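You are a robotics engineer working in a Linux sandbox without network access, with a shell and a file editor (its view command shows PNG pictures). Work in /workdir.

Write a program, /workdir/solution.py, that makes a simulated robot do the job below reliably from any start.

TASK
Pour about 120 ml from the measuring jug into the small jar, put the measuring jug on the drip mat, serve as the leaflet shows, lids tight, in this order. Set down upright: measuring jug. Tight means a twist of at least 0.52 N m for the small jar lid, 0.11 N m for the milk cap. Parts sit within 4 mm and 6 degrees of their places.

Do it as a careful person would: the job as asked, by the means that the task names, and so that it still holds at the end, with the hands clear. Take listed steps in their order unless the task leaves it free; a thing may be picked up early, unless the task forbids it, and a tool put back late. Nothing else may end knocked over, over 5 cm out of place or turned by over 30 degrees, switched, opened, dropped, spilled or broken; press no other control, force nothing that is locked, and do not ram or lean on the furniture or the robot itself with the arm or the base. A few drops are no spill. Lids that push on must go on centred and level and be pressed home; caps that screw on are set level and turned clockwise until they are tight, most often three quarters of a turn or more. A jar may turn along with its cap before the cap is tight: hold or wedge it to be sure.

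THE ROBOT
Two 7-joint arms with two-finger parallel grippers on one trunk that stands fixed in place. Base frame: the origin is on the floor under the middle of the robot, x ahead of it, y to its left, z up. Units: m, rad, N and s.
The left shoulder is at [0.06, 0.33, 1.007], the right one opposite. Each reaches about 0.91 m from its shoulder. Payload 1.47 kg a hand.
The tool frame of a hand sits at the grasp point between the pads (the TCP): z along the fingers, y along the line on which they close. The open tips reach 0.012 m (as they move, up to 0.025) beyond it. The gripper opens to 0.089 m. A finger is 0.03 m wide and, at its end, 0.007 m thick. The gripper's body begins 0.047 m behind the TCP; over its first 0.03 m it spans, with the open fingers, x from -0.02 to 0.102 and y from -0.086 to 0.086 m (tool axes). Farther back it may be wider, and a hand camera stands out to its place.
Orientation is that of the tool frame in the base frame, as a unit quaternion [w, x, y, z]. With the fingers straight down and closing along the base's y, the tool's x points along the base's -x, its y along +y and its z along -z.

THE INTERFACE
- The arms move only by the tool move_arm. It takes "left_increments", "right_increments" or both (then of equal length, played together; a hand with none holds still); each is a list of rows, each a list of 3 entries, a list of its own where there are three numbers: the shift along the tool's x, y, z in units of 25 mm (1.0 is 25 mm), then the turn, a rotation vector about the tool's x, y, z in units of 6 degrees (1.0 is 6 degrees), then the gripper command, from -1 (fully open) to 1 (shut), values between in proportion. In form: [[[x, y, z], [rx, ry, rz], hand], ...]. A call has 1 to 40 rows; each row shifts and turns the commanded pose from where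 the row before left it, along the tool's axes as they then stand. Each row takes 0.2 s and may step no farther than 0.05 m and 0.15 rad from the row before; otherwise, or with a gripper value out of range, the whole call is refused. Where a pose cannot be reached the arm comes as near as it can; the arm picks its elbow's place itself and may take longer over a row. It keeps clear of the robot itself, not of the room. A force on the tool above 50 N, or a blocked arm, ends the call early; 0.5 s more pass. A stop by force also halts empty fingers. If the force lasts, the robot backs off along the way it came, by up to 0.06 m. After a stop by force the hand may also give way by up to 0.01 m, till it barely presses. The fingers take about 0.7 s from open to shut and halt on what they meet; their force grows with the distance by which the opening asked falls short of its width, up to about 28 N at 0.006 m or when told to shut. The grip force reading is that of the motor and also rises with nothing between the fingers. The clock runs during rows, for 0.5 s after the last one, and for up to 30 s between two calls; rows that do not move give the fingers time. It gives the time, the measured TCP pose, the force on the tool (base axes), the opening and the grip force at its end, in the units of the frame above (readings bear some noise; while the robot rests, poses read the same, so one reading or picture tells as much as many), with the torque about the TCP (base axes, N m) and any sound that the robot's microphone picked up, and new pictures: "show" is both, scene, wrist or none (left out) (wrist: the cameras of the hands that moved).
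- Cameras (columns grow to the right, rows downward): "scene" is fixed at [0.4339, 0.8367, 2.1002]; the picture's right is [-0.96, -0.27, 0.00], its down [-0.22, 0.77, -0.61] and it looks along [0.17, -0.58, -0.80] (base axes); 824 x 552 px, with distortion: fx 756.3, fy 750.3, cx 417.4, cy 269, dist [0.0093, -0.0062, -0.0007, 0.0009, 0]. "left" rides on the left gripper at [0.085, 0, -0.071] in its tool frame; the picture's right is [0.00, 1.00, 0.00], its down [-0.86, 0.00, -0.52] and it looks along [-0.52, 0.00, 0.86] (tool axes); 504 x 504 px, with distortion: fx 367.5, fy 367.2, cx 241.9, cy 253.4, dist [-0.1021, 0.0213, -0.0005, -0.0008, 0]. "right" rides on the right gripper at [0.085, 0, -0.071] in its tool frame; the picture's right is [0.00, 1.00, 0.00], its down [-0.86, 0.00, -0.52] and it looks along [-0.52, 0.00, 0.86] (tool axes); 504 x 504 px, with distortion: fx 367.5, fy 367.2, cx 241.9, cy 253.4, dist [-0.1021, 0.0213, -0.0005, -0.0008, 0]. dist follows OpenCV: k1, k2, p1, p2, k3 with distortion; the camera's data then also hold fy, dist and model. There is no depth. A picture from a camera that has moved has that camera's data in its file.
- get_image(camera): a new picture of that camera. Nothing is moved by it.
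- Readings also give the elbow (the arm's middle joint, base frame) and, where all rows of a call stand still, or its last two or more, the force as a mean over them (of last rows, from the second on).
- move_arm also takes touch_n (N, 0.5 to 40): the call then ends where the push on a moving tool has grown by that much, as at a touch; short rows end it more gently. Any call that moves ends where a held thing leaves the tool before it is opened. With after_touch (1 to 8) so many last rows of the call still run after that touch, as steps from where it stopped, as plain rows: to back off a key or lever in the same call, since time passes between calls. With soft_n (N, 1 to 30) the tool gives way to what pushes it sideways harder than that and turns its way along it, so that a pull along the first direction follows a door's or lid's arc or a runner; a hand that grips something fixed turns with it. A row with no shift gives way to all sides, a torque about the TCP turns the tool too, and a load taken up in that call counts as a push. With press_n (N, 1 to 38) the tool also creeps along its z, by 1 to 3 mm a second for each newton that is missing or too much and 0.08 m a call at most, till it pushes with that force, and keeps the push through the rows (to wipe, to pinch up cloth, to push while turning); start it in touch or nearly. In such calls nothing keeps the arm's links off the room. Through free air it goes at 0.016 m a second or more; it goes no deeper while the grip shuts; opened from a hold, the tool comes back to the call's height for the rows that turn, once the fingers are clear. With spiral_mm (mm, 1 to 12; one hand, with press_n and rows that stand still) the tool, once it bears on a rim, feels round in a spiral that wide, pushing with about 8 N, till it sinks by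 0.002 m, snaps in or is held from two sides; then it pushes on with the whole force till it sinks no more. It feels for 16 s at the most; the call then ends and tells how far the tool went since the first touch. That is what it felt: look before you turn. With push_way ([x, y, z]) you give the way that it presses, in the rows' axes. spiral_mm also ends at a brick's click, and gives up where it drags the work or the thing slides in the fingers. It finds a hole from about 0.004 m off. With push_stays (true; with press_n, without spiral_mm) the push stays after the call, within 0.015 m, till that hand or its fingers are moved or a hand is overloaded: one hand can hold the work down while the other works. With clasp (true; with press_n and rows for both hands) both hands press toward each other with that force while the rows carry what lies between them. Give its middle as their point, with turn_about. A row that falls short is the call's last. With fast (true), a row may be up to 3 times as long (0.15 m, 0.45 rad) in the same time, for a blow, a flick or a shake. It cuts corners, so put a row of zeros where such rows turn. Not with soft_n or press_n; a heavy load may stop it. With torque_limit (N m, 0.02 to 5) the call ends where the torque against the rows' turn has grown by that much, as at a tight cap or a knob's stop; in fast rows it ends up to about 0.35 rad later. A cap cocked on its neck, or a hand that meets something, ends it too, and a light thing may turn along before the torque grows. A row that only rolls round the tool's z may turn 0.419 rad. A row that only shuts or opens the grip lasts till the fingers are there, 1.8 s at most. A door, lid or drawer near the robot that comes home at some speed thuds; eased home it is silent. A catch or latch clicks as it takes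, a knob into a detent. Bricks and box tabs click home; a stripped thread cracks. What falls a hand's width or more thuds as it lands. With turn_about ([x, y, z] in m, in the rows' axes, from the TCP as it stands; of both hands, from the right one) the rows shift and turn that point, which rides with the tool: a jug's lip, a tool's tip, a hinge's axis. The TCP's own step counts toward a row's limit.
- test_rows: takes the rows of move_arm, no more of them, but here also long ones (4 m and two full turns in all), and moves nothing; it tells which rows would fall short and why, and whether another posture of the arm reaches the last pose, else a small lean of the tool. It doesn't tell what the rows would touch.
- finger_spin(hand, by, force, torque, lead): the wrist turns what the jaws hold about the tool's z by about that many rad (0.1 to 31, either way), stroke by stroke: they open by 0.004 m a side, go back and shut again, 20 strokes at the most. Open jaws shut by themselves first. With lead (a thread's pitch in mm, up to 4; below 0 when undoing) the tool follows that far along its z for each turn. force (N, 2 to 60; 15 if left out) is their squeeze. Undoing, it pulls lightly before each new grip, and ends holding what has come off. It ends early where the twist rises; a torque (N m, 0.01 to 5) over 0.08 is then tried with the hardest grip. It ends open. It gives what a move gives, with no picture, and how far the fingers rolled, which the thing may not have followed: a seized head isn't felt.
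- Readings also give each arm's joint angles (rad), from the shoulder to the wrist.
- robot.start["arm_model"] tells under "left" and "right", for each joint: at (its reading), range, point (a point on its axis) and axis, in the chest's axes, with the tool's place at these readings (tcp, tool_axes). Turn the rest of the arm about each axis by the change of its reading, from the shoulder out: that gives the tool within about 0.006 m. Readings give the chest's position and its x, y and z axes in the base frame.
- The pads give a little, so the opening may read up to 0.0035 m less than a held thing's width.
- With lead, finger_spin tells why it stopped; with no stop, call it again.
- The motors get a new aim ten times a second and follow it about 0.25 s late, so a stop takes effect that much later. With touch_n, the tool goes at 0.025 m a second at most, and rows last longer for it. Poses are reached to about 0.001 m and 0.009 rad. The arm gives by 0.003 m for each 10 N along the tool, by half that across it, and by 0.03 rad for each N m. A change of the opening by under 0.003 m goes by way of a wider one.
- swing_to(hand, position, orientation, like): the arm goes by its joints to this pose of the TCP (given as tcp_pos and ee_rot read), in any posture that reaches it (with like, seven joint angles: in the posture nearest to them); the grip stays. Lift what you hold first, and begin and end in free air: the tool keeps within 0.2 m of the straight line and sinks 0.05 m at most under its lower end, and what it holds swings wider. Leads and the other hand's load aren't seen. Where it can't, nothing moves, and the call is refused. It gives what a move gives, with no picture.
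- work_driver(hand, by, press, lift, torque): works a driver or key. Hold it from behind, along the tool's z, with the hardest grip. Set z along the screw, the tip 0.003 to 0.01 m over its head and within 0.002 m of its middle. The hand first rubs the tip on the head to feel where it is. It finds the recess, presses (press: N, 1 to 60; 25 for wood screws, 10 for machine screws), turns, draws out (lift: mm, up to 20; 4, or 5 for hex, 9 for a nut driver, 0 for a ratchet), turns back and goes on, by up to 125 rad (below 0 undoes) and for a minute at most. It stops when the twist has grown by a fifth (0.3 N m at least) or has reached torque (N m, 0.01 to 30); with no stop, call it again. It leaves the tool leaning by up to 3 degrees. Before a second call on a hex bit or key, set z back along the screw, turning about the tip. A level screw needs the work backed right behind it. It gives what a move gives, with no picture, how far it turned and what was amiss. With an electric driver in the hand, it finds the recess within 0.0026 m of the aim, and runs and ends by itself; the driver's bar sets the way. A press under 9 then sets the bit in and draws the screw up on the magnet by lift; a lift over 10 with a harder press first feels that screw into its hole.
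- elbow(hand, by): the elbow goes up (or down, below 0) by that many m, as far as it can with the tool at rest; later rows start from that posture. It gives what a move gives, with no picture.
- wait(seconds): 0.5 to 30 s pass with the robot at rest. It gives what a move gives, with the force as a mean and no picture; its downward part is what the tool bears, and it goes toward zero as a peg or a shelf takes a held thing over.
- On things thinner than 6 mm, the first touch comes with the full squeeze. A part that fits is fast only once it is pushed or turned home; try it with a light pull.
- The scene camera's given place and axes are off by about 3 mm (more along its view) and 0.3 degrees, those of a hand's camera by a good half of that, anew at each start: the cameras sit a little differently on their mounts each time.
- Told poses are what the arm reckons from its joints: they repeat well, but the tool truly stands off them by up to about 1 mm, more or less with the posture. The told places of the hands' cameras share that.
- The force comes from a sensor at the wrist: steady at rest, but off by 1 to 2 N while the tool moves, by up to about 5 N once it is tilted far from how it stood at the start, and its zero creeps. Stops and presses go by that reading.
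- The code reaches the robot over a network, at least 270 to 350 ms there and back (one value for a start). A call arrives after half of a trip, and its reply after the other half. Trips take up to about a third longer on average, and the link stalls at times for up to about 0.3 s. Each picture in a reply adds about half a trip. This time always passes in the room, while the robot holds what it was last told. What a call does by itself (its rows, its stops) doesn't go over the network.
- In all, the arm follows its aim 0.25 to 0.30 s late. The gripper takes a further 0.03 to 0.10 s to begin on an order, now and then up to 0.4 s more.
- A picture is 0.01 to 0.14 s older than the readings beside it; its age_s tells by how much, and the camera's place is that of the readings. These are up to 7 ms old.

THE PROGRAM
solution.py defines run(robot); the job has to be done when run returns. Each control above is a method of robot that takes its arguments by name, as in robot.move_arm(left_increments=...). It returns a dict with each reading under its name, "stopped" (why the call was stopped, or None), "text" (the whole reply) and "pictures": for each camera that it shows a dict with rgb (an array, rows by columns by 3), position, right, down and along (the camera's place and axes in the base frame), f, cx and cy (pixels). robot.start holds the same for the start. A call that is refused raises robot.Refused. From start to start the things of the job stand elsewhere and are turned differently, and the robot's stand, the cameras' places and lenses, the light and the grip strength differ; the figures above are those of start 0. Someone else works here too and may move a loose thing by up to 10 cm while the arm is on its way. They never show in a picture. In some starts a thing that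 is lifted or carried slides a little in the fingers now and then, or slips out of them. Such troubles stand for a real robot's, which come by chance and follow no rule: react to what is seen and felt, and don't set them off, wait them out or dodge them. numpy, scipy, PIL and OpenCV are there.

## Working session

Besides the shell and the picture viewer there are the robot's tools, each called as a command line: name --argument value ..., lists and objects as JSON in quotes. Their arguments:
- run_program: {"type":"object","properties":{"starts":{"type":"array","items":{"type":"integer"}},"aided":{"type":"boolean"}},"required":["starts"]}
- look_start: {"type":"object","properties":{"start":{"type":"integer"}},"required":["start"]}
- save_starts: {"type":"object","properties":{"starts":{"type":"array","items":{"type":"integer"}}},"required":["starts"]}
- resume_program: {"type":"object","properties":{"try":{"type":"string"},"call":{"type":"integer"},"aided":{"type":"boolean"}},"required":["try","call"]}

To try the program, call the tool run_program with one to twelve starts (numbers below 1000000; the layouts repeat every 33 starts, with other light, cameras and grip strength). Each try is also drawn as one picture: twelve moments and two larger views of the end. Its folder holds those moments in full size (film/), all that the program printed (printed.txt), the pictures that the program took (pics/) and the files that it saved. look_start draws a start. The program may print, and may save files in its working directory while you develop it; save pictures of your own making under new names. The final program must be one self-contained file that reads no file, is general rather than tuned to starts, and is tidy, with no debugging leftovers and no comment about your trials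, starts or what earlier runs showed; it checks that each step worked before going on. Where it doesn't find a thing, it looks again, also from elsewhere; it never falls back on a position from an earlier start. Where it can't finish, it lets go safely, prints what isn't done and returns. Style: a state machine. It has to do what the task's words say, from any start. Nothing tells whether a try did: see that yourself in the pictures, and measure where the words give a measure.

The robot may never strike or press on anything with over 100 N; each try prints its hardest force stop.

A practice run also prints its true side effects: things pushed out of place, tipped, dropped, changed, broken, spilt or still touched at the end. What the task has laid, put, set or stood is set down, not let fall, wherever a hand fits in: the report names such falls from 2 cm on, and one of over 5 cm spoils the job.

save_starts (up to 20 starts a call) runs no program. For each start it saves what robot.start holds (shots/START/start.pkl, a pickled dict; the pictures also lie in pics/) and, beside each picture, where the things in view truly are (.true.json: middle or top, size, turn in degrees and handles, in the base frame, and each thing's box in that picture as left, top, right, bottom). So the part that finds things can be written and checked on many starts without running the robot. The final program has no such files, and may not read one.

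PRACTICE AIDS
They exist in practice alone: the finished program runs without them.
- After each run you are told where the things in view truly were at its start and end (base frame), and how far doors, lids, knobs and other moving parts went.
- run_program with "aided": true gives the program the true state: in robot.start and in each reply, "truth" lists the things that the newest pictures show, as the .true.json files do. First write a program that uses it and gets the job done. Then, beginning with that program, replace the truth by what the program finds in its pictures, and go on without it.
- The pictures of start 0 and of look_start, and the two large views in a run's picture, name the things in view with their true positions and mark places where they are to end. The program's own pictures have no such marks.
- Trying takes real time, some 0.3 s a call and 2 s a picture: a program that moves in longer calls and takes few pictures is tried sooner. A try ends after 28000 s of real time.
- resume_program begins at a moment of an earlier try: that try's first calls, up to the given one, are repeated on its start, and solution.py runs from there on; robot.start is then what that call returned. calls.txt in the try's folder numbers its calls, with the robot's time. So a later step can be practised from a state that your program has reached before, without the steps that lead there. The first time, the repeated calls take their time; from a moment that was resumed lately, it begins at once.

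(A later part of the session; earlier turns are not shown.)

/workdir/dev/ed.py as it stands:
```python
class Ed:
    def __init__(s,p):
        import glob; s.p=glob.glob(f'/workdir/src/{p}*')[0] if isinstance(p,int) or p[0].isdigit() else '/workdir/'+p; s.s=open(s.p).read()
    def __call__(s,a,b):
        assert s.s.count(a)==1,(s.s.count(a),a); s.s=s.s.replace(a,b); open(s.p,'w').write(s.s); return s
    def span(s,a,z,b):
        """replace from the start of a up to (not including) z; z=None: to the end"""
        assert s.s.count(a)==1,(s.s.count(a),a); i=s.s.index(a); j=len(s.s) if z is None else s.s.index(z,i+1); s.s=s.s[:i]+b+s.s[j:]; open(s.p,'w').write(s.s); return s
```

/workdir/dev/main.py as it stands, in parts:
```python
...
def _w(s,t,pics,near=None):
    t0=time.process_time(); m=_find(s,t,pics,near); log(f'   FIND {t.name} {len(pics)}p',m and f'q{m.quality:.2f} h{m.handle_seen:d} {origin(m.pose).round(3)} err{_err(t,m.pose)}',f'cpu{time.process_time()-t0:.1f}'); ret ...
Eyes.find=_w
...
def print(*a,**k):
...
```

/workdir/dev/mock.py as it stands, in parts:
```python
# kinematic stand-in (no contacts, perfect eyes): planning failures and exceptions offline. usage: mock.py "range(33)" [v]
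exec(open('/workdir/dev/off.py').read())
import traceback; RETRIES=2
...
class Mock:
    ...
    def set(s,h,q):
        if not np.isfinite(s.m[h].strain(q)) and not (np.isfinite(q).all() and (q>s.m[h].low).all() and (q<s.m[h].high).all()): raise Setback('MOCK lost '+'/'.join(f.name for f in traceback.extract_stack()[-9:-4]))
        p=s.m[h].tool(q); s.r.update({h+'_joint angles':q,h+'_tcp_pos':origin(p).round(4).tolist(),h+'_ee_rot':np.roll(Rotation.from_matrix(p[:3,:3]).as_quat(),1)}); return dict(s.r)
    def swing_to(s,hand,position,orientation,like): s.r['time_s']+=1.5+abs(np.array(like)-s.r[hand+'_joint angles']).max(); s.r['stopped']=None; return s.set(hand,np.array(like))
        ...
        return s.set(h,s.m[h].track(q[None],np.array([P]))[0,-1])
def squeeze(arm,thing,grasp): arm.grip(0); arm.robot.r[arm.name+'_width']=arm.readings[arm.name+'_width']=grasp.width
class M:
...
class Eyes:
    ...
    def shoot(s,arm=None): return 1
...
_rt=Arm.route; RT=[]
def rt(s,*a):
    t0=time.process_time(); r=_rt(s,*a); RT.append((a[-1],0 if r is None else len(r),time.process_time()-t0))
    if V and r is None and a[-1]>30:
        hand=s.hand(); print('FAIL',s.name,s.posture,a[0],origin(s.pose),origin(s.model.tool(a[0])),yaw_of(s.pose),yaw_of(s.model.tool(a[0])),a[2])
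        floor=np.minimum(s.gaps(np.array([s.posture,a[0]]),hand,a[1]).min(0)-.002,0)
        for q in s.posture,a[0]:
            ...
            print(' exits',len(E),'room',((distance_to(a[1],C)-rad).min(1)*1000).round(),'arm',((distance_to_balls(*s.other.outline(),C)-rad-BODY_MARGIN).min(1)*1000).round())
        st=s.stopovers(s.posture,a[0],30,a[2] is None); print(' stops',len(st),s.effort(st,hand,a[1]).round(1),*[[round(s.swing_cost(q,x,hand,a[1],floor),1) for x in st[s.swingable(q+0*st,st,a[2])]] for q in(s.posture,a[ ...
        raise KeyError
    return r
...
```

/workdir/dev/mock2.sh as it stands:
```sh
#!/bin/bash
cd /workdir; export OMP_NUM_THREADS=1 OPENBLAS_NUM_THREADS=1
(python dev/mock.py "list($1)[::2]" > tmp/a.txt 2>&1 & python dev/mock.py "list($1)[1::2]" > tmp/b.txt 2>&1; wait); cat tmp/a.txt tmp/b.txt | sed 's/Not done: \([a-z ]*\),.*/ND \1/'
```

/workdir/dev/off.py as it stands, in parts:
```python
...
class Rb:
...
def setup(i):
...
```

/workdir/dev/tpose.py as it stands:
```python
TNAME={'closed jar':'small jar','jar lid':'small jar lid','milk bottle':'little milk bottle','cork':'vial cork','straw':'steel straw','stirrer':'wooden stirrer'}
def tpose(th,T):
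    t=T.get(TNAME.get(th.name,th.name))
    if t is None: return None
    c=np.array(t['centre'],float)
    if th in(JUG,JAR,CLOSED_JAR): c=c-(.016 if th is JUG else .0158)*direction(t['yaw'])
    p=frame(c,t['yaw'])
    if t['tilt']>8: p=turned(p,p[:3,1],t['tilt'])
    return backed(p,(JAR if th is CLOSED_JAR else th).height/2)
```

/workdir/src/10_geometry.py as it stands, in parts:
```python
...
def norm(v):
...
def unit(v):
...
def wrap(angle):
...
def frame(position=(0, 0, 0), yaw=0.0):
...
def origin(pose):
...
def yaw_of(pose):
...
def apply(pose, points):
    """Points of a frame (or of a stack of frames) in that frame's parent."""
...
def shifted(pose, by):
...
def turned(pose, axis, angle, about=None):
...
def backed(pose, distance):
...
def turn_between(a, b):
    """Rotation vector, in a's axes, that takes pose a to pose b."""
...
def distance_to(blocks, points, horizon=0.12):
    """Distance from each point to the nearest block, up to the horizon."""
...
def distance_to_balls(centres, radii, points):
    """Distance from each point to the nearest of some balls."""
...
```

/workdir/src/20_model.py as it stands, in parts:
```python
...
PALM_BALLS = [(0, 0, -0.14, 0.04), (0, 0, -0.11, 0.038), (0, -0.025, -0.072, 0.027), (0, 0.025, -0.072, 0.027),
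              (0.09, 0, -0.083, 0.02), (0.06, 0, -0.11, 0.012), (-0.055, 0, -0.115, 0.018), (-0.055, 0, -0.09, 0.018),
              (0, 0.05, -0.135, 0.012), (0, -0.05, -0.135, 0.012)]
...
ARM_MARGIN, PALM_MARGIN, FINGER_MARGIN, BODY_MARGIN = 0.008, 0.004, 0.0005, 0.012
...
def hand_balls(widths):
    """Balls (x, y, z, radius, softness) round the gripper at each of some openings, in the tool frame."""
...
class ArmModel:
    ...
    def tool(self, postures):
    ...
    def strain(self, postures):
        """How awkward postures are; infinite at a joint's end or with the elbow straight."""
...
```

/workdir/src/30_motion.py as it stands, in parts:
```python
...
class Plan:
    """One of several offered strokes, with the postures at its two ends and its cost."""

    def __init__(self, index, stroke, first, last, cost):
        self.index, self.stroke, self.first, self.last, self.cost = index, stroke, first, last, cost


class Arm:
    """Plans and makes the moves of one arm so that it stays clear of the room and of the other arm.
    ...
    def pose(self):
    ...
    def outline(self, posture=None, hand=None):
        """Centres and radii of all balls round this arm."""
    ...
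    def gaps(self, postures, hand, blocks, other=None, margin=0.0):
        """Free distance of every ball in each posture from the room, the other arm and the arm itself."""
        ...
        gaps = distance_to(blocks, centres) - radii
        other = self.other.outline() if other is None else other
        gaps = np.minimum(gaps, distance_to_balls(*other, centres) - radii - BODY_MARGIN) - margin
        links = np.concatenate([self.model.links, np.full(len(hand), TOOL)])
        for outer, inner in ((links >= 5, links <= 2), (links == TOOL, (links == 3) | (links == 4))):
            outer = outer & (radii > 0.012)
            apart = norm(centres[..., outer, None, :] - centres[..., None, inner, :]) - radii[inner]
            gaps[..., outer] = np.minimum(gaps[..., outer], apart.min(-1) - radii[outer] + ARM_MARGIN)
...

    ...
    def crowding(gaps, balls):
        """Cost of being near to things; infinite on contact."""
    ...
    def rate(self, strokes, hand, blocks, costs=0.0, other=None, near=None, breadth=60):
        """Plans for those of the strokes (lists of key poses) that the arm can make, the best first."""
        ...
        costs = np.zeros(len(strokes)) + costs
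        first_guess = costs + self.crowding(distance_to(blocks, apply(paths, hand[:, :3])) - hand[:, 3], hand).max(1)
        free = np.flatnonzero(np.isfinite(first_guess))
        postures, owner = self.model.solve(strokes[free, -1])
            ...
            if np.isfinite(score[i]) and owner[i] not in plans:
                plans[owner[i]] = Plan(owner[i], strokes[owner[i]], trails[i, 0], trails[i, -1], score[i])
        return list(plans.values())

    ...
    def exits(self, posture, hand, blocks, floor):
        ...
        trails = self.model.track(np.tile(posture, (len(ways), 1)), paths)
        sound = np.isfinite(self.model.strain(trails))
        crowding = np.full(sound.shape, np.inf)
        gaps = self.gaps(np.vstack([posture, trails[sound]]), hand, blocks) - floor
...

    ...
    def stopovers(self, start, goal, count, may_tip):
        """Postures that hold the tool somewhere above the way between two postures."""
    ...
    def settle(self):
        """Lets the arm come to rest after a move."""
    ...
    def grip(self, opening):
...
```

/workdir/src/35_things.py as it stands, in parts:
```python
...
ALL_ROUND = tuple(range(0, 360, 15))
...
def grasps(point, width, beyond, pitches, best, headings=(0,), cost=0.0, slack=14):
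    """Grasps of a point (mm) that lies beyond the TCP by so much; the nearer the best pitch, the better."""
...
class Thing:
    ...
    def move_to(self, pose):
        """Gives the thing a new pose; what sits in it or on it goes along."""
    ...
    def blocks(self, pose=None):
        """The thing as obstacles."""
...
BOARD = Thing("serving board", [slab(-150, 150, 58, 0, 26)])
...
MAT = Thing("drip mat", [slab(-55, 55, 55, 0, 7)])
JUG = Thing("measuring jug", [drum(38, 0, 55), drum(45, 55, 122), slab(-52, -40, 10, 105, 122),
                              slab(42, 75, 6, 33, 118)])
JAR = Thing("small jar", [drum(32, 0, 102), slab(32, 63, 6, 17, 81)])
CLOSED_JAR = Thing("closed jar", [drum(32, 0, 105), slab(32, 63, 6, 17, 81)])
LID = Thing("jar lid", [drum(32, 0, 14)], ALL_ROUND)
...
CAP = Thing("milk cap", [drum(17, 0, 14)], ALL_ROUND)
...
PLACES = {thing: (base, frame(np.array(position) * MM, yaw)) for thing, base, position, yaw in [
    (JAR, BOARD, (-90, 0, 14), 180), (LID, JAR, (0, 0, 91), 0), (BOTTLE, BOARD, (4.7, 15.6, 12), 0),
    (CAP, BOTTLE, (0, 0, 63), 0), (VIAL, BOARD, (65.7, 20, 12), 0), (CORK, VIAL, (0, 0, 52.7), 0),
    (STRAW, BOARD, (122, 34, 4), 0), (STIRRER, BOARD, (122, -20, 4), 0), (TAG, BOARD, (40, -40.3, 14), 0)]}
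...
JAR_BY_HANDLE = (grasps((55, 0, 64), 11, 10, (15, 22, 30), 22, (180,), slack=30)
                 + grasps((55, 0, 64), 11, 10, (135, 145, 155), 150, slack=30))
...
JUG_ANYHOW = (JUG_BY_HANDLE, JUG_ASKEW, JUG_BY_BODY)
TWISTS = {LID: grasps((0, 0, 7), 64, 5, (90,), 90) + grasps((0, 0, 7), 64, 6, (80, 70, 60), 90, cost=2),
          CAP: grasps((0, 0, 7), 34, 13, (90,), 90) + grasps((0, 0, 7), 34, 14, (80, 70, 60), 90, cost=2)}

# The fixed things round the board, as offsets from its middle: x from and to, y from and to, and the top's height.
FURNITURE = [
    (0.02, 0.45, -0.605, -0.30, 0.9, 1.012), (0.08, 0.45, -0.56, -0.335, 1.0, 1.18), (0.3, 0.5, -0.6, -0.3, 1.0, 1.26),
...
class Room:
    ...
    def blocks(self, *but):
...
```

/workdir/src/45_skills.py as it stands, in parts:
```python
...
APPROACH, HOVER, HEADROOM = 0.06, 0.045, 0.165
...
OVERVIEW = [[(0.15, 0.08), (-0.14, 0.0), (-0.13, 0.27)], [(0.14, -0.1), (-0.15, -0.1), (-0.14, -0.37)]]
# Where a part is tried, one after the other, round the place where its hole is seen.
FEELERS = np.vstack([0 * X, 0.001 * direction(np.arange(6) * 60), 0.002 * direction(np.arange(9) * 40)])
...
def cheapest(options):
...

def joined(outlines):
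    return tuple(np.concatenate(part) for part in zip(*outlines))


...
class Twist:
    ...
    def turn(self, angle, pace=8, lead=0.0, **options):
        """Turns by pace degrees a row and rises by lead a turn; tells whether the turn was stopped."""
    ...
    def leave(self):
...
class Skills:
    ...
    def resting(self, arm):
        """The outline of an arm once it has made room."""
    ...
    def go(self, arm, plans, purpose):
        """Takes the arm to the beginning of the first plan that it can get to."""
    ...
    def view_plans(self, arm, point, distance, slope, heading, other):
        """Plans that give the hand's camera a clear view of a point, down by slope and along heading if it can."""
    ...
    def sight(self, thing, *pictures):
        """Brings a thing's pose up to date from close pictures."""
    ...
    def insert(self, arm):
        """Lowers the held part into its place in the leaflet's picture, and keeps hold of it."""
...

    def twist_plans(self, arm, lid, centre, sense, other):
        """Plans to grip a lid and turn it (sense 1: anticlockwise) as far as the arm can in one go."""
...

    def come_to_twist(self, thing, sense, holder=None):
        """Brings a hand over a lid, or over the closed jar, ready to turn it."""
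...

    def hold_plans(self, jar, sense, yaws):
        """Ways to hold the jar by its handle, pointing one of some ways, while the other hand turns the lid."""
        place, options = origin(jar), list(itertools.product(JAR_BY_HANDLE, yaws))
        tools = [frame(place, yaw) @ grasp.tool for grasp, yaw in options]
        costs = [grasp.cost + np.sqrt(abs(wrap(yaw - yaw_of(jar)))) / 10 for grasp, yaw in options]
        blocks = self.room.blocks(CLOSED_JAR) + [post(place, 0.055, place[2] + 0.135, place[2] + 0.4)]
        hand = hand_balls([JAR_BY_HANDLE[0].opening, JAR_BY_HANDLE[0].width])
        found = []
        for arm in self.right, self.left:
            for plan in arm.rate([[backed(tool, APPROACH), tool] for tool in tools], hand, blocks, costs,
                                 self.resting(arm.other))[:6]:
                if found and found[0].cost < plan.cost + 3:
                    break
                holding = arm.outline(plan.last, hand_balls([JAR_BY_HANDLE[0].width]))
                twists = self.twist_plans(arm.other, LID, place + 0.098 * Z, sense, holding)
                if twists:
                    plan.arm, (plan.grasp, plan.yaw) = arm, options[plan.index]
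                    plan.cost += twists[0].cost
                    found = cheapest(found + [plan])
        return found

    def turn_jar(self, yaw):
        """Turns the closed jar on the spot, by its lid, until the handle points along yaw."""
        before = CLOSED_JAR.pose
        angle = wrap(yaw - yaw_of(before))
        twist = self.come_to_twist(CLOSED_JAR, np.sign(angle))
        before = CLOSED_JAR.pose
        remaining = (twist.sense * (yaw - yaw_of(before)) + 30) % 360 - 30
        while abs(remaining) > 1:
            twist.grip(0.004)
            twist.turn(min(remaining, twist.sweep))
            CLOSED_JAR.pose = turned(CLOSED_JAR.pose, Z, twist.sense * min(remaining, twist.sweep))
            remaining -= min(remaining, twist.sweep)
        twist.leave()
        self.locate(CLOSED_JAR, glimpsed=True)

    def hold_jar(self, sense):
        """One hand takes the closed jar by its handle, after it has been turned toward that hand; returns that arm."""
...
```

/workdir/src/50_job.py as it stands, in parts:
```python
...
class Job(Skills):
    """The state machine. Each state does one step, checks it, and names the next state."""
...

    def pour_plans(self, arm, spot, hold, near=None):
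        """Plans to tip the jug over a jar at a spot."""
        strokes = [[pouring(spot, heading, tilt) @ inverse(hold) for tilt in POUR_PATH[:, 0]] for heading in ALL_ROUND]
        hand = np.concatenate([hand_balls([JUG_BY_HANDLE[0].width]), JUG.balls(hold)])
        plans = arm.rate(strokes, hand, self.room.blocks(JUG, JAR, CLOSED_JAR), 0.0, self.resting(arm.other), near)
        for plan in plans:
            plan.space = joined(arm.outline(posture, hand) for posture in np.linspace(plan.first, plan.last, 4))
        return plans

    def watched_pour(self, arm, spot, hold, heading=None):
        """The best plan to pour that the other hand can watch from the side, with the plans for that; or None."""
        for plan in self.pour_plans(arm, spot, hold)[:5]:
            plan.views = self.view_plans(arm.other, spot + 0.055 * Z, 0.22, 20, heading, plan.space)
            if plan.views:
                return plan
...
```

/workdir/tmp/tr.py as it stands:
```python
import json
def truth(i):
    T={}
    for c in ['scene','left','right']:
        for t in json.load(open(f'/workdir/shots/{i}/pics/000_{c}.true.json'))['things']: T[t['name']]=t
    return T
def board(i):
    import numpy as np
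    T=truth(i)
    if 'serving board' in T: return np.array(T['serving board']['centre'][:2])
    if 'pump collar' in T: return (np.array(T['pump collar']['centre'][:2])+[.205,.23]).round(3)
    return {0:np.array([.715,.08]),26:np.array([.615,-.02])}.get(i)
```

```bash
cd /workdir; cat > tmp/e.py <<'EOF'
import sys; sys.path.insert(0,'/workdir/dev')
from ed import Ed
e=Ed('dev/mock.py')
e.span("        st=s.stopovers(s.posture","        raise KeyError","""        from collections import Counter; K=Counter(); _sc=Arm.swing_cost
        def sc(s,q0,q1,hand,bl,floor):
            c=_sc(s,q0,q1,hand,bl,floor)
            sh=np.linspace(0,1,30)[:,None]; Q=q0+sh*(q1-q0); C,rad=s.outline(Q,hand); m=.025*np.sqrt(4*sh*(1-sh))
            G=np.array([distance_to(bl,C)-rad-m,distance_to_balls(*s.other.outline(),C)-rad-BODY_MARGIN-m,s.gaps(Q,hand,bl)])-floor; k,t,b=np.unravel_index(G.argmin(),G.shape)
            K[('ok',round(c)) if np.isfinite(c) else f"{'room arm self'.split()[k]} b{b-len(s.model.balls)} s{t//10} {C[t,b].round(1)}"]+=1; return c
        Arm.swing_cost=sc; r=_rt(s,*a); Arm.swing_cost=_sc; print(' stops',r is not None,K.most_common(8),sum(K.values()))
""")
EOF
python tmp/e.py; python dev/mock.py "[22,11]" v | grep stops | sed 's/np.float64//g'
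```

```text
   ! stops False [('room b71 s0 [ 0.5 -0.1  1. ]', 60), ('room b34 s0 [ 0.5 -0.   1. ]', 39), ('room b34 s0 [ 0.5 -0.1  1. ]', 21), ('room b72 s0 [ 0.5 -0.1  1. ]', 18), ('room b66 s0 [ 0.5 -0.1  1. ]', 9), ('room b62 s0 [ 0.5 -0.1  1. ]', 9), ('room b73 s0 [ 0.5 -0.1  1. ]', 8), ('room b51 s1 [0.5 0.1 1. ]', 6)] 300 
   ! stops True [('arm b-3 s1 [ 0.3 -0.1  1.3]', 38), (('ok', 3), 26), ('arm b-3 s1 [ 0.2 -0.1  1.3]', 22), ('arm b33 s1 [ 0.3 -0.1  1.2]', 9), (('ok', 4), 9), ('arm b-2 s1 [ 0.3 -0.1  1.3]', 8), ('arm b-2 s1 [ 0.2 -0.1  1.3]', 7), ('arm b33 s1 [ 0.2 -0.1  1.1]', 7)] 265 
```

```bash
cd /workdir; cat > tmp/e.py <<'EOF'
import sys; sys.path.insert(0,'/workdir/dev')
from ed import Ed
e=Ed(30)
e('''            totals, previous = dijkstra(costs + ~checked * 0.2 * (failures + failures[:, None]), indices=len(nodes),
                                        return_predecessors=True)
''','''            doubts = 0.5 * np.sqrt(np.outer(failures, failures)) + 0.1 * np.add.outer(failures, failures)
            totals, previous = dijkstra(costs + doubts * ~checked, indices=len(nodes), return_predecessors=True)
''')
e("""        ways = unit(np.array([Z, -tool[:3, 2], Z - tool[:3, 2], Z + unit(self.model.shoulder - origin(tool))]))
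""","""        home, aside = unit(self.model.shoulder - origin(tool)), self.model.side * Y
        ways = unit(np.array([Z, -tool[:3, 2], Z + home, 0.4 * Z + aside]))
""")
e(")[:, 1::2]\n",")[:, 2::3]\n"); e("trails[:, 1::2]","trails[:, 2::3]")
EOF
python tmp/e.py; time dev/mock2.sh "[11,22]"; cat > tmp/hold.py <<'EOF'
exec(open('/workdir/dev/off.py').read())
class Eyes:
    def __init__(s,*a): pass
for i in eval(sys.argv[1]):
    room=setup(i); J=Job(Rb(i)); J.room=room
    for a in J.arms: a.readings[a.name+'_joint angles']=J.rests[a]
    CLOSED_JAR.pose=BOARD.pose@PLACES[JAR][1]; JUG.pose=MAT.pose@frame(.004*Z,120-yaw_of(MAT.pose)); t0=time.process_time()
    P=J.hold_plans(CLOSED_JAR.pose,-1,ALL_ROUND)
    print(i,origin(CLOSED_JAR.pose)[:2],[(p.arm.name[0],p.yaw,JAR_BY_HANDLE.index(p.grasp),round(float(p.cost),1)) for p in P[:3]],f'cpu{time.process_time()-t0:.1f}')
    if not P:
        place=origin(CLOSED_JAR.pose); options=list(itertools.product(JAR_BY_HANDLE,ALL_ROUND)); tools=[frame(place,y)@g.tool for g,y in options]
        for a in J.arms:
            print('  hold',a.name,[(JAR_BY_HANDLE.index(options[p.index][0]),options[p.index][1],round(float(p.cost),1)) for p in a.rate([[backed(t,APPROACH),t] for t in tools],hand_balls([.041,.011]),room.blocks(CLOSED_JAR))][:14])
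            print('  twist',[(TWISTS[LID].index(p.grasp),p.sweep,round(yaw_of(p.stroke[0])),round(float(p.cost),1)) for p in J.twist_plans(a,LID,place+.098*Z,-1,None)][:5])
EOF
python tmp/hold.py "[0,3,8,14,28,18,24,23,19,20,7]"
```

```text
11 741s cpu36 rt6/73 big2 fail0 
   !survey: MOCK lost travel/travel/glide/move/probe jar:r90/2 [l70h] jug:l65/3 jar:l90/1 lid:l100/4 [l-200] [l200] [l-70h] [l-200] bottle:l75/1 cap:l80/3 [l-120] vial:r30/11 vial:l90/1 cork:l90/1 straw:l75/1 stirrer:l75/1 tag:r90/3
22 689s cpu31 rt4/62 big1 fail0 jar:r105/2 [l70h] jug:l40/4 jar:l90/2 lid:l80/4 [l-200] [l200] [l-70h] [l-200] bottle:l75/2 cap:l80/3 [l-120] vial:l108/7 vial:l90/1 cork:l105/3 straw:l75/1 stirrer:l75/1 tag:l90/3
0 [0.715 0.17 ] [] cpu2.5
  hold left [(3, 105, 0.6), (2, 105, 0.6), (3, 120, 0.6), (3, 195, 0.6), (3, 135, 0.6), (2, 120, 0.7), (3, 210, 0.7), (1, 105, 0.7), (4, 195, 0.7), (4, 105, 0.7), (3, 150, 0.7), (2, 195, 0.8), (2, 210, 0.8), (2, 135, 0.8)]
  twist [(2, -120, 45, 3.8), (2, -120, 30, 3.8), (3, -120, 45, 3.9), (1, -120, 30, 3.9), (3, -120, 30, 4.0)]
  hold right [(3, 195, 0.7), (4, 195, 0.7), (2, 195, 0.8), (2, 180, 0.8), (1, 195, 0.9), (3, 210, 0.9), (3, 180, 0.9), (2, 210, 1.1), (0, 195, 1.1), (1, 180, 1.2), (4, 210, 1.4), (4, 180, 1.4), (1, 210, 1.6), (5, 180, 1.7)]
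  twist []
3 [0.715 0.27 ] [] cpu2.6
  hold left [(3, 105, 0.7), (4, 105, 0.7), (2, 105, 0.7), (1, 105, 0.8), (3, 255, 0.9), (0, 105, 1.0), (3, 210, 1.1), (2, 210, 1.4), (4, 255, 2.1), (5, 105, 2.3), (1, 210, 2.5), (3, 225, 2.6), (4, 210, 2.7), (2, 255, 2.7)]
  twist [(1, -120, 45, 3.5), (2, -120, 60, 3.7), (1, -120, 60, 3.8), (2, -120, 75, 4.2), (1, -70, 15, 4.3)]
  hold right [(2, 210, 1.5), (3, 210, 1.5), (1, 210, 2.8), (4, 210, 3.0), (3, 225, 3.2), (0, 210, 3.5), (3, 255, 4.8)]
  twist []
8 [0.715 0.27 ] [('r', 180, 5, 11.9)] cpu2.6
14 [0.715 0.27 ] [] cpu2.6
  hold left [(3, 120, 0.6), (3, 105, 0.6), (3, 135, 0.6), (4, 120, 0.6), (2, 120, 0.6), (2, 105, 0.6), (4, 135, 0.6), (3, 195, 0.6), (3, 150, 0.7), (2, 135, 0.7), (2, 150, 0.8), (1, 120, 0.8), (1, 135, 0.8), (2, 195, 0.8)]
  twist [(1, -120, 45, 3.5), (2, -120, 60, 3.7), (1, -120, 60, 3.8), (2, -120, 75, 4.2), (1, -70, 15, 4.3)]
  hold right [(2, 195, 0.8), (1, 195, 0.9), (3, 195, 1.2), (0, 180, 1.2), (1, 180, 1.2), (4, 195, 1.2), (2, 210, 1.2), (3, 210, 1.4), (0, 195, 1.5), (2, 180, 2.0), (1, 210, 2.6), (5, 180, 2.6), (4, 210, 3.0), (3, 225, 3.2)]
  twist []
28 [0.715 0.22 ] [] cpu2.5
  hold left [(4, 105, 0.6), (4, 120, 0.6), (3, 105, 0.6), (3, 120, 0.6), (2, 105, 0.6), (2, 120, 0.6), (3, 135, 0.6), (1, 105, 0.6), (3, 195, 0.6), (1, 120, 0.6), (4, 135, 0.6), (0, 105, 0.7), (3, 150, 0.7), (0, 120, 0.7)]
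  twist [(1, -120, 45, 3.7), (2, -120, 60, 3.9), (1, -70, 0, 4.4), (1, -70, 15, 4.4), (1, -120, 60, 4.5)]
  hold right [(4, 195, 0.8), (3, 195, 0.8), (2, 195, 0.8), (2, 180, 0.8), (1, 180, 0.8), (4, 180, 0.9), (1, 195, 0.9), (0, 180, 1.0), (3, 180, 1.1), (0, 195, 1.1), (2, 210, 1.3), (3, 210, 1.7), (3, 225, 2.2), (5, 195, 2.4)]
  twist []
18 [0.615 0.12 ] [('r', 195, 4, 6.4), ('r', 150, 4, 6.5), ('l', 90, 1, 8.9)] cpu3.8
24 [0.665 0.22 ] [('r', 165, 5, 6.4), ('r', 165, 4, 7.3)] cpu2.7
23 [0.665 0.32 ] [('r', 195, 0, 5.3), ('r', 195, 4, 6.6)] cpu2.0
19 [0.615 0.32 ] [('r', 210, 0, 5.1), ('r', 210, 4, 6.5)] cpu1.8
20 [0.565 0.27 ] [('r', 195, 4, 6.4), ('l', 90, 1, 11.5), ('l', 90, 5, 11.7)] cpu3.2
7 [0.615 0.17 ] [('r', 165, 4, 6.3), ('r', 195, 4, 6.3), ('r', 210, 4, 6.6)] cpu3.5
real	0m36.876s
user	1m6.614s
sys	0m1.240s
```

```bash
cd /workdir; cat > tmp/e.py <<'EOF'
import sys; sys.path.insert(0,'/workdir/dev')
from ed import Ed
e=Ed(30)
e("        sound = np.isfinite(self.model.strain(trails))\n","""        strides = abs(np.diff(trails, axis=1, prepend=np.tile(posture, (len(ways), 1, 1)))).max(2)
        sound = np.isfinite(self.model.strain(trails)) & (strides < 0.17)
""")
e("""        first_guess = costs + self.crowding(distance_to(blocks, apply(paths, hand[:, :3])) - hand[:, 3], hand).max(1)
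""","""        other = self.other.outline() if other is None else other
        palm = hand[:len(PALM_BALLS)]
        first_guess = costs + np.maximum(
            self.crowding(distance_to(blocks, apply(paths, hand[:, :3])) - hand[:, 3], hand),
            self.crowding(distance_to_balls(*other, apply(paths, palm[:, :3])) - palm[:, 3] - BODY_MARGIN, palm)).max(1)
""")
e("""    def __init__(self, index, stroke, first, last, cost):
        self.index, self.stroke, self.first, self.last, self.cost = index, stroke, first, last, cost
""","""    def __init__(self, arm, index, stroke, trail, cost):
        self.arm, self.index, self.stroke, self.cost = arm, index, stroke, cost
        self.trail, self.first, self.last = trail, trail[0], trail[-1]

    def space(self, hand):
        \"\"\"Centres and radii of balls that cover all the room that the arm takes up in this stroke.\"\"\"
        centres, radii = self.arm.outline(self.trail[np.linspace(0, len(self.trail) - 1, 5).astype(int)], hand)
        return centres.reshape(-1, 3), np.tile(radii, len(centres))
""")
e("with the postures at its two ends and its cost","with the postures along it and its cost")
e("Plan(owner[i], strokes[owner[i]], trails[i, 0], trails[i, -1], score[i])","Plan(self, owner[i], strokes[owner[i]], trails[i], score[i])")
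e=Ed(35)
e.span("TWISTS = {LID","# The fixed things",'''TWISTS = {LID: grasps((0, 0, 7), 64, 5, (90,), 90) + grasps((0, 0, 7), 64, 6, (80, 70, 60), 90, cost=2)
          + grasps((0, 0, 11), 64, 5, (45, 30), 90, cost=2),
          CAP: grasps((0, 0, 7), 34, 13, (90,), 90) + grasps((0, 0, 7), 34, 14, (80, 70, 60), 90, cost=2)}

''')
e=Ed(45)
e.span("def joined(outlines)","def squeeze","")
e.span("    def twist_plans(","    def come_to_twist",'''    def twist_plans(self, arm, lid, centre, sense, other, sweeps=tuple(SWEEPS)):
        """Plans to grip a lid and turn it (sense 1: anticlockwise) as far as the arm can in one go."""
        options = list(itertools.product(TWISTS[lid], ALL_ROUND))
        seat = frame(centre - lid.height / 2 * Z)
        blocks = self.room.blocks(lid, PLACES[lid][0], lid is LID and CLOSED_JAR)
        found = []
        for sweep in sweeps:
            if found and found[0].cost < SWEEPS[sweep] + 1:
                break
            strokes = [[seat @ frame(yaw=yaw + sense * angle) @ grasp.tool for angle in np.linspace(0, sweep, 6)]
                       for grasp, yaw in options]
            plans = arm.rate([[shifted(stroke[0], HOVER * Z)] + stroke for stroke in strokes],
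                             hand_balls([TWISTS[lid][0].opening]), blocks,
                             [grasp.cost + SWEEPS[sweep] for grasp, _ in options], other, breadth=50)
            for plan in plans:
                plan.grasp, plan.sweep = options[plan.index][0], sense * sweep
            found = cheapest(found + plans)
        return found

''')
e.span("    def hold_plans(","    def hold_jar",'''    def hold_plans(self, jar, sense, yaws):
        """Ways to hold the jar by its handle, pointing one of some ways, while the other hand turns the lid."""
        place, options = origin(jar), list(itertools.product(JAR_BY_HANDLE, yaws))
        tools = np.array([frame(place, yaw) @ grasp.tool for grasp, yaw in options])
        strokes = np.stack([backed(tools, APPROACH), tools], 1)
        costs = [grasp.cost + np.sqrt(abs(wrap(yaw - yaw_of(jar)))) / 10 for grasp, yaw in options]
        hand, blocks = hand_balls([JAR_BY_HANDLE[0].opening, JAR_BY_HANDLE[0].width]), self.room.blocks(CLOSED_JAR)
        found = []
        for sweep, arm in itertools.product((70, 30), self.arms):
            twists = self.twist_plans(arm, LID, place + 0.098 * Z, sense, self.resting(arm.other), [sweep])
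            for twist in varied(twists, 6):
                if found and found[0].cost < twist.cost + 2:
                    break
                space = twist.space(hand_balls([twist.grasp.opening]))
                for plan in arm.other.rate(strokes, hand, blocks, costs, space, breadth=20):
                    plan.cost += twist.cost
                    plan.grasp, plan.yaw = options[plan.index]
                    found = cheapest(found + [plan])
        return found

    def turn_jar(self, yaw):
        """Turns the closed jar on the spot, by its lid, until the handle points along yaw."""
        jar = CLOSED_JAR
        twist = self.come_to_twist(jar, np.sign(wrap(yaw - yaw_of(jar.pose))))
        angle = (twist.sense * (yaw - yaw_of(jar.pose)) + 30) % 360 - 30
        strokes = int(abs(angle) / twist.sweep) + 1
        for _ in range(strokes):
            twist.grip(0.004)
            before = twist.angle
            twist.turn(angle / strokes)
            twist.arm.settle()
            jar.move_to(turned(jar.pose, Z, twist.sense * (twist.angle - before)))
        twist.leave()
        self.sight(jar, self.eyes.shoot(twist.arm))

''')
e('''def squeeze(''','''def varied(plans, count):
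    """The best few of some plans that differ clearly in where they put the hand."""
    chosen = []
    for plan in plans:
        if all(norm(turn_between(plan.stroke[-1], other.stroke[-1])) > 0.6 for other in chosen):
            chosen.append(plan)
    return chosen[:count]


def squeeze(''')
e("# Where a part is tried","# The angles by which a hand may turn a lid in one stroke, and how much less welcome each of them is.\nSWEEPS = {200: 0, 120: 0.5, 70: 1.5, 30: 4}\n# Where a part is tried")
e=Ed(50)
e("""        plans = arm.rate(strokes, hand, self.room.blocks(JUG, JAR, CLOSED_JAR), 0.0, self.resting(arm.other), near)
        for plan in plans:
            plan.space = joined(arm.outline(posture, hand) for posture in np.linspace(plan.first, plan.last, 4))
        return plans

    def watched_pour(self, arm, spot, hold, heading=None):
        \"\"\"The best plan to pour that the other hand can watch from the side, with the plans for that; or None.\"\"\"
        for plan in self.pour_plans(arm, spot, hold)[:5]:
            plan.views = self.view_plans(arm.other, spot + 0.055 * Z, 0.22, 20, heading, plan.space)
""","""        for plan in arm.rate(strokes, hand, self.room.blocks(JUG, JAR, CLOSED_JAR), 0.0, self.resting(arm.other))[:5]:
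            plan.views = self.view_plans(arm.other, spot + 0.055 * Z, 0.22, 20, None, plan.space(hand))
""")
e('''    def pour_plans(self, arm, spot, hold, near=None):
        """Plans to tip the jug over a jar at a spot."""''','''    def watched_pour(self, arm, spot, hold):
        """The best plan to tip the jug over a jar at a spot, with plans for the other hand to watch; or None."""''')
EOF
python tmp/e.py; python tmp/hold.py "[0,3,8,14,28,18,24,23,19,20,7,16,9]"
```

```text
0 [0.715 0.17 ] [('r', 270, 4, 11.8), ('r', 270, 4, 13.4), ('r', 270, 2, 14.0)] cpu1.0
3 [0.715 0.27 ] [] cpu0.6
  hold left [(3, 105, 0.7), (4, 105, 0.7), (2, 105, 0.7), (1, 105, 0.8), (3, 255, 0.9), (0, 105, 1.0), (3, 210, 1.1), (2, 210, 1.4), (4, 255, 2.1), (5, 105, 2.3), (1, 210, 2.5), (3, 225, 2.6), (4, 210, 2.7), (2, 255, 2.7)]
  twist [(1, -120, 45, 3.5), (1, -120, 30, 3.6), (2, -120, 45, 3.6), (2, -120, 60, 3.7), (1, -120, 60, 3.8)]
  hold right [(2, 210, 1.5), (3, 210, 1.5), (1, 210, 2.8), (4, 210, 3.0), (3, 225, 3.2), (0, 210, 3.5), (3, 255, 4.8)]
  twist []
8 [0.715 0.27 ] [('r', 180, 5, 13.2)] cpu0.5
14 [0.715 0.27 ] [('r', 180, 5, 11.9)] cpu0.6
28 [0.715 0.22 ] [('r', 195, 5, 11.6), ('r', 180, 5, 11.6)] cpu0.6
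18 [0.615 0.12 ] [('r', 180, 0, 7.6), ('r', 165, 4, 7.8), ('r', 210, 0, 7.9)] cpu1.7
24 [0.665 0.22 ] [('r', 165, 5, 8.5), ('r', 165, 4, 8.7), ('r', 165, 5, 8.8)] cpu1.0
23 [0.665 0.32 ] [('r', 195, 0, 7.5), ('r', 195, 5, 8.2), ('r', 195, 4, 9.1)] cpu0.9
19 [0.615 0.32 ] [('r', 210, 0, 8.4), ('r', 210, 5, 8.4), ('r', 210, 4, 8.9)] cpu1.0
20 [0.565 0.27 ] [('r', 195, 5, 8.2), ('r', 195, 0, 8.2), ('r', 270, 4, 8.4)] cpu1.4
7 [0.615 0.17 ] [('r', 165, 0, 7.2), ('r', 165, 5, 7.3), ('r', 180, 0, 7.3)] cpu1.7
16 [0.665 0.12 ] [('r', 180, 0, 8.1), ('r', 180, 5, 8.3), ('r', 195, 0, 9.0)] cpu1.5
9 [0.665 0.12 ] [('r', 180, 0, 7.7), ('r', 180, 5, 8.2), ('r', 195, 0, 9.0)] cpu1.7
```

```bash
cd /workdir; ls; wc -l src/*
```

```text
__pycache__
dev
pics
runs
shots
solution.py
src
start0
tmp
    16 src/00_head.py
   147 src/10_geometry.py
   144 src/20_model.py
   304 src/30_motion.py
   206 src/35_things.py
   158 src/38_looks.py
   269 src/40_vision.py
   249 src/42_eyes.py
   491 src/45_skills.py
   431 src/50_job.py
  2415 total
```

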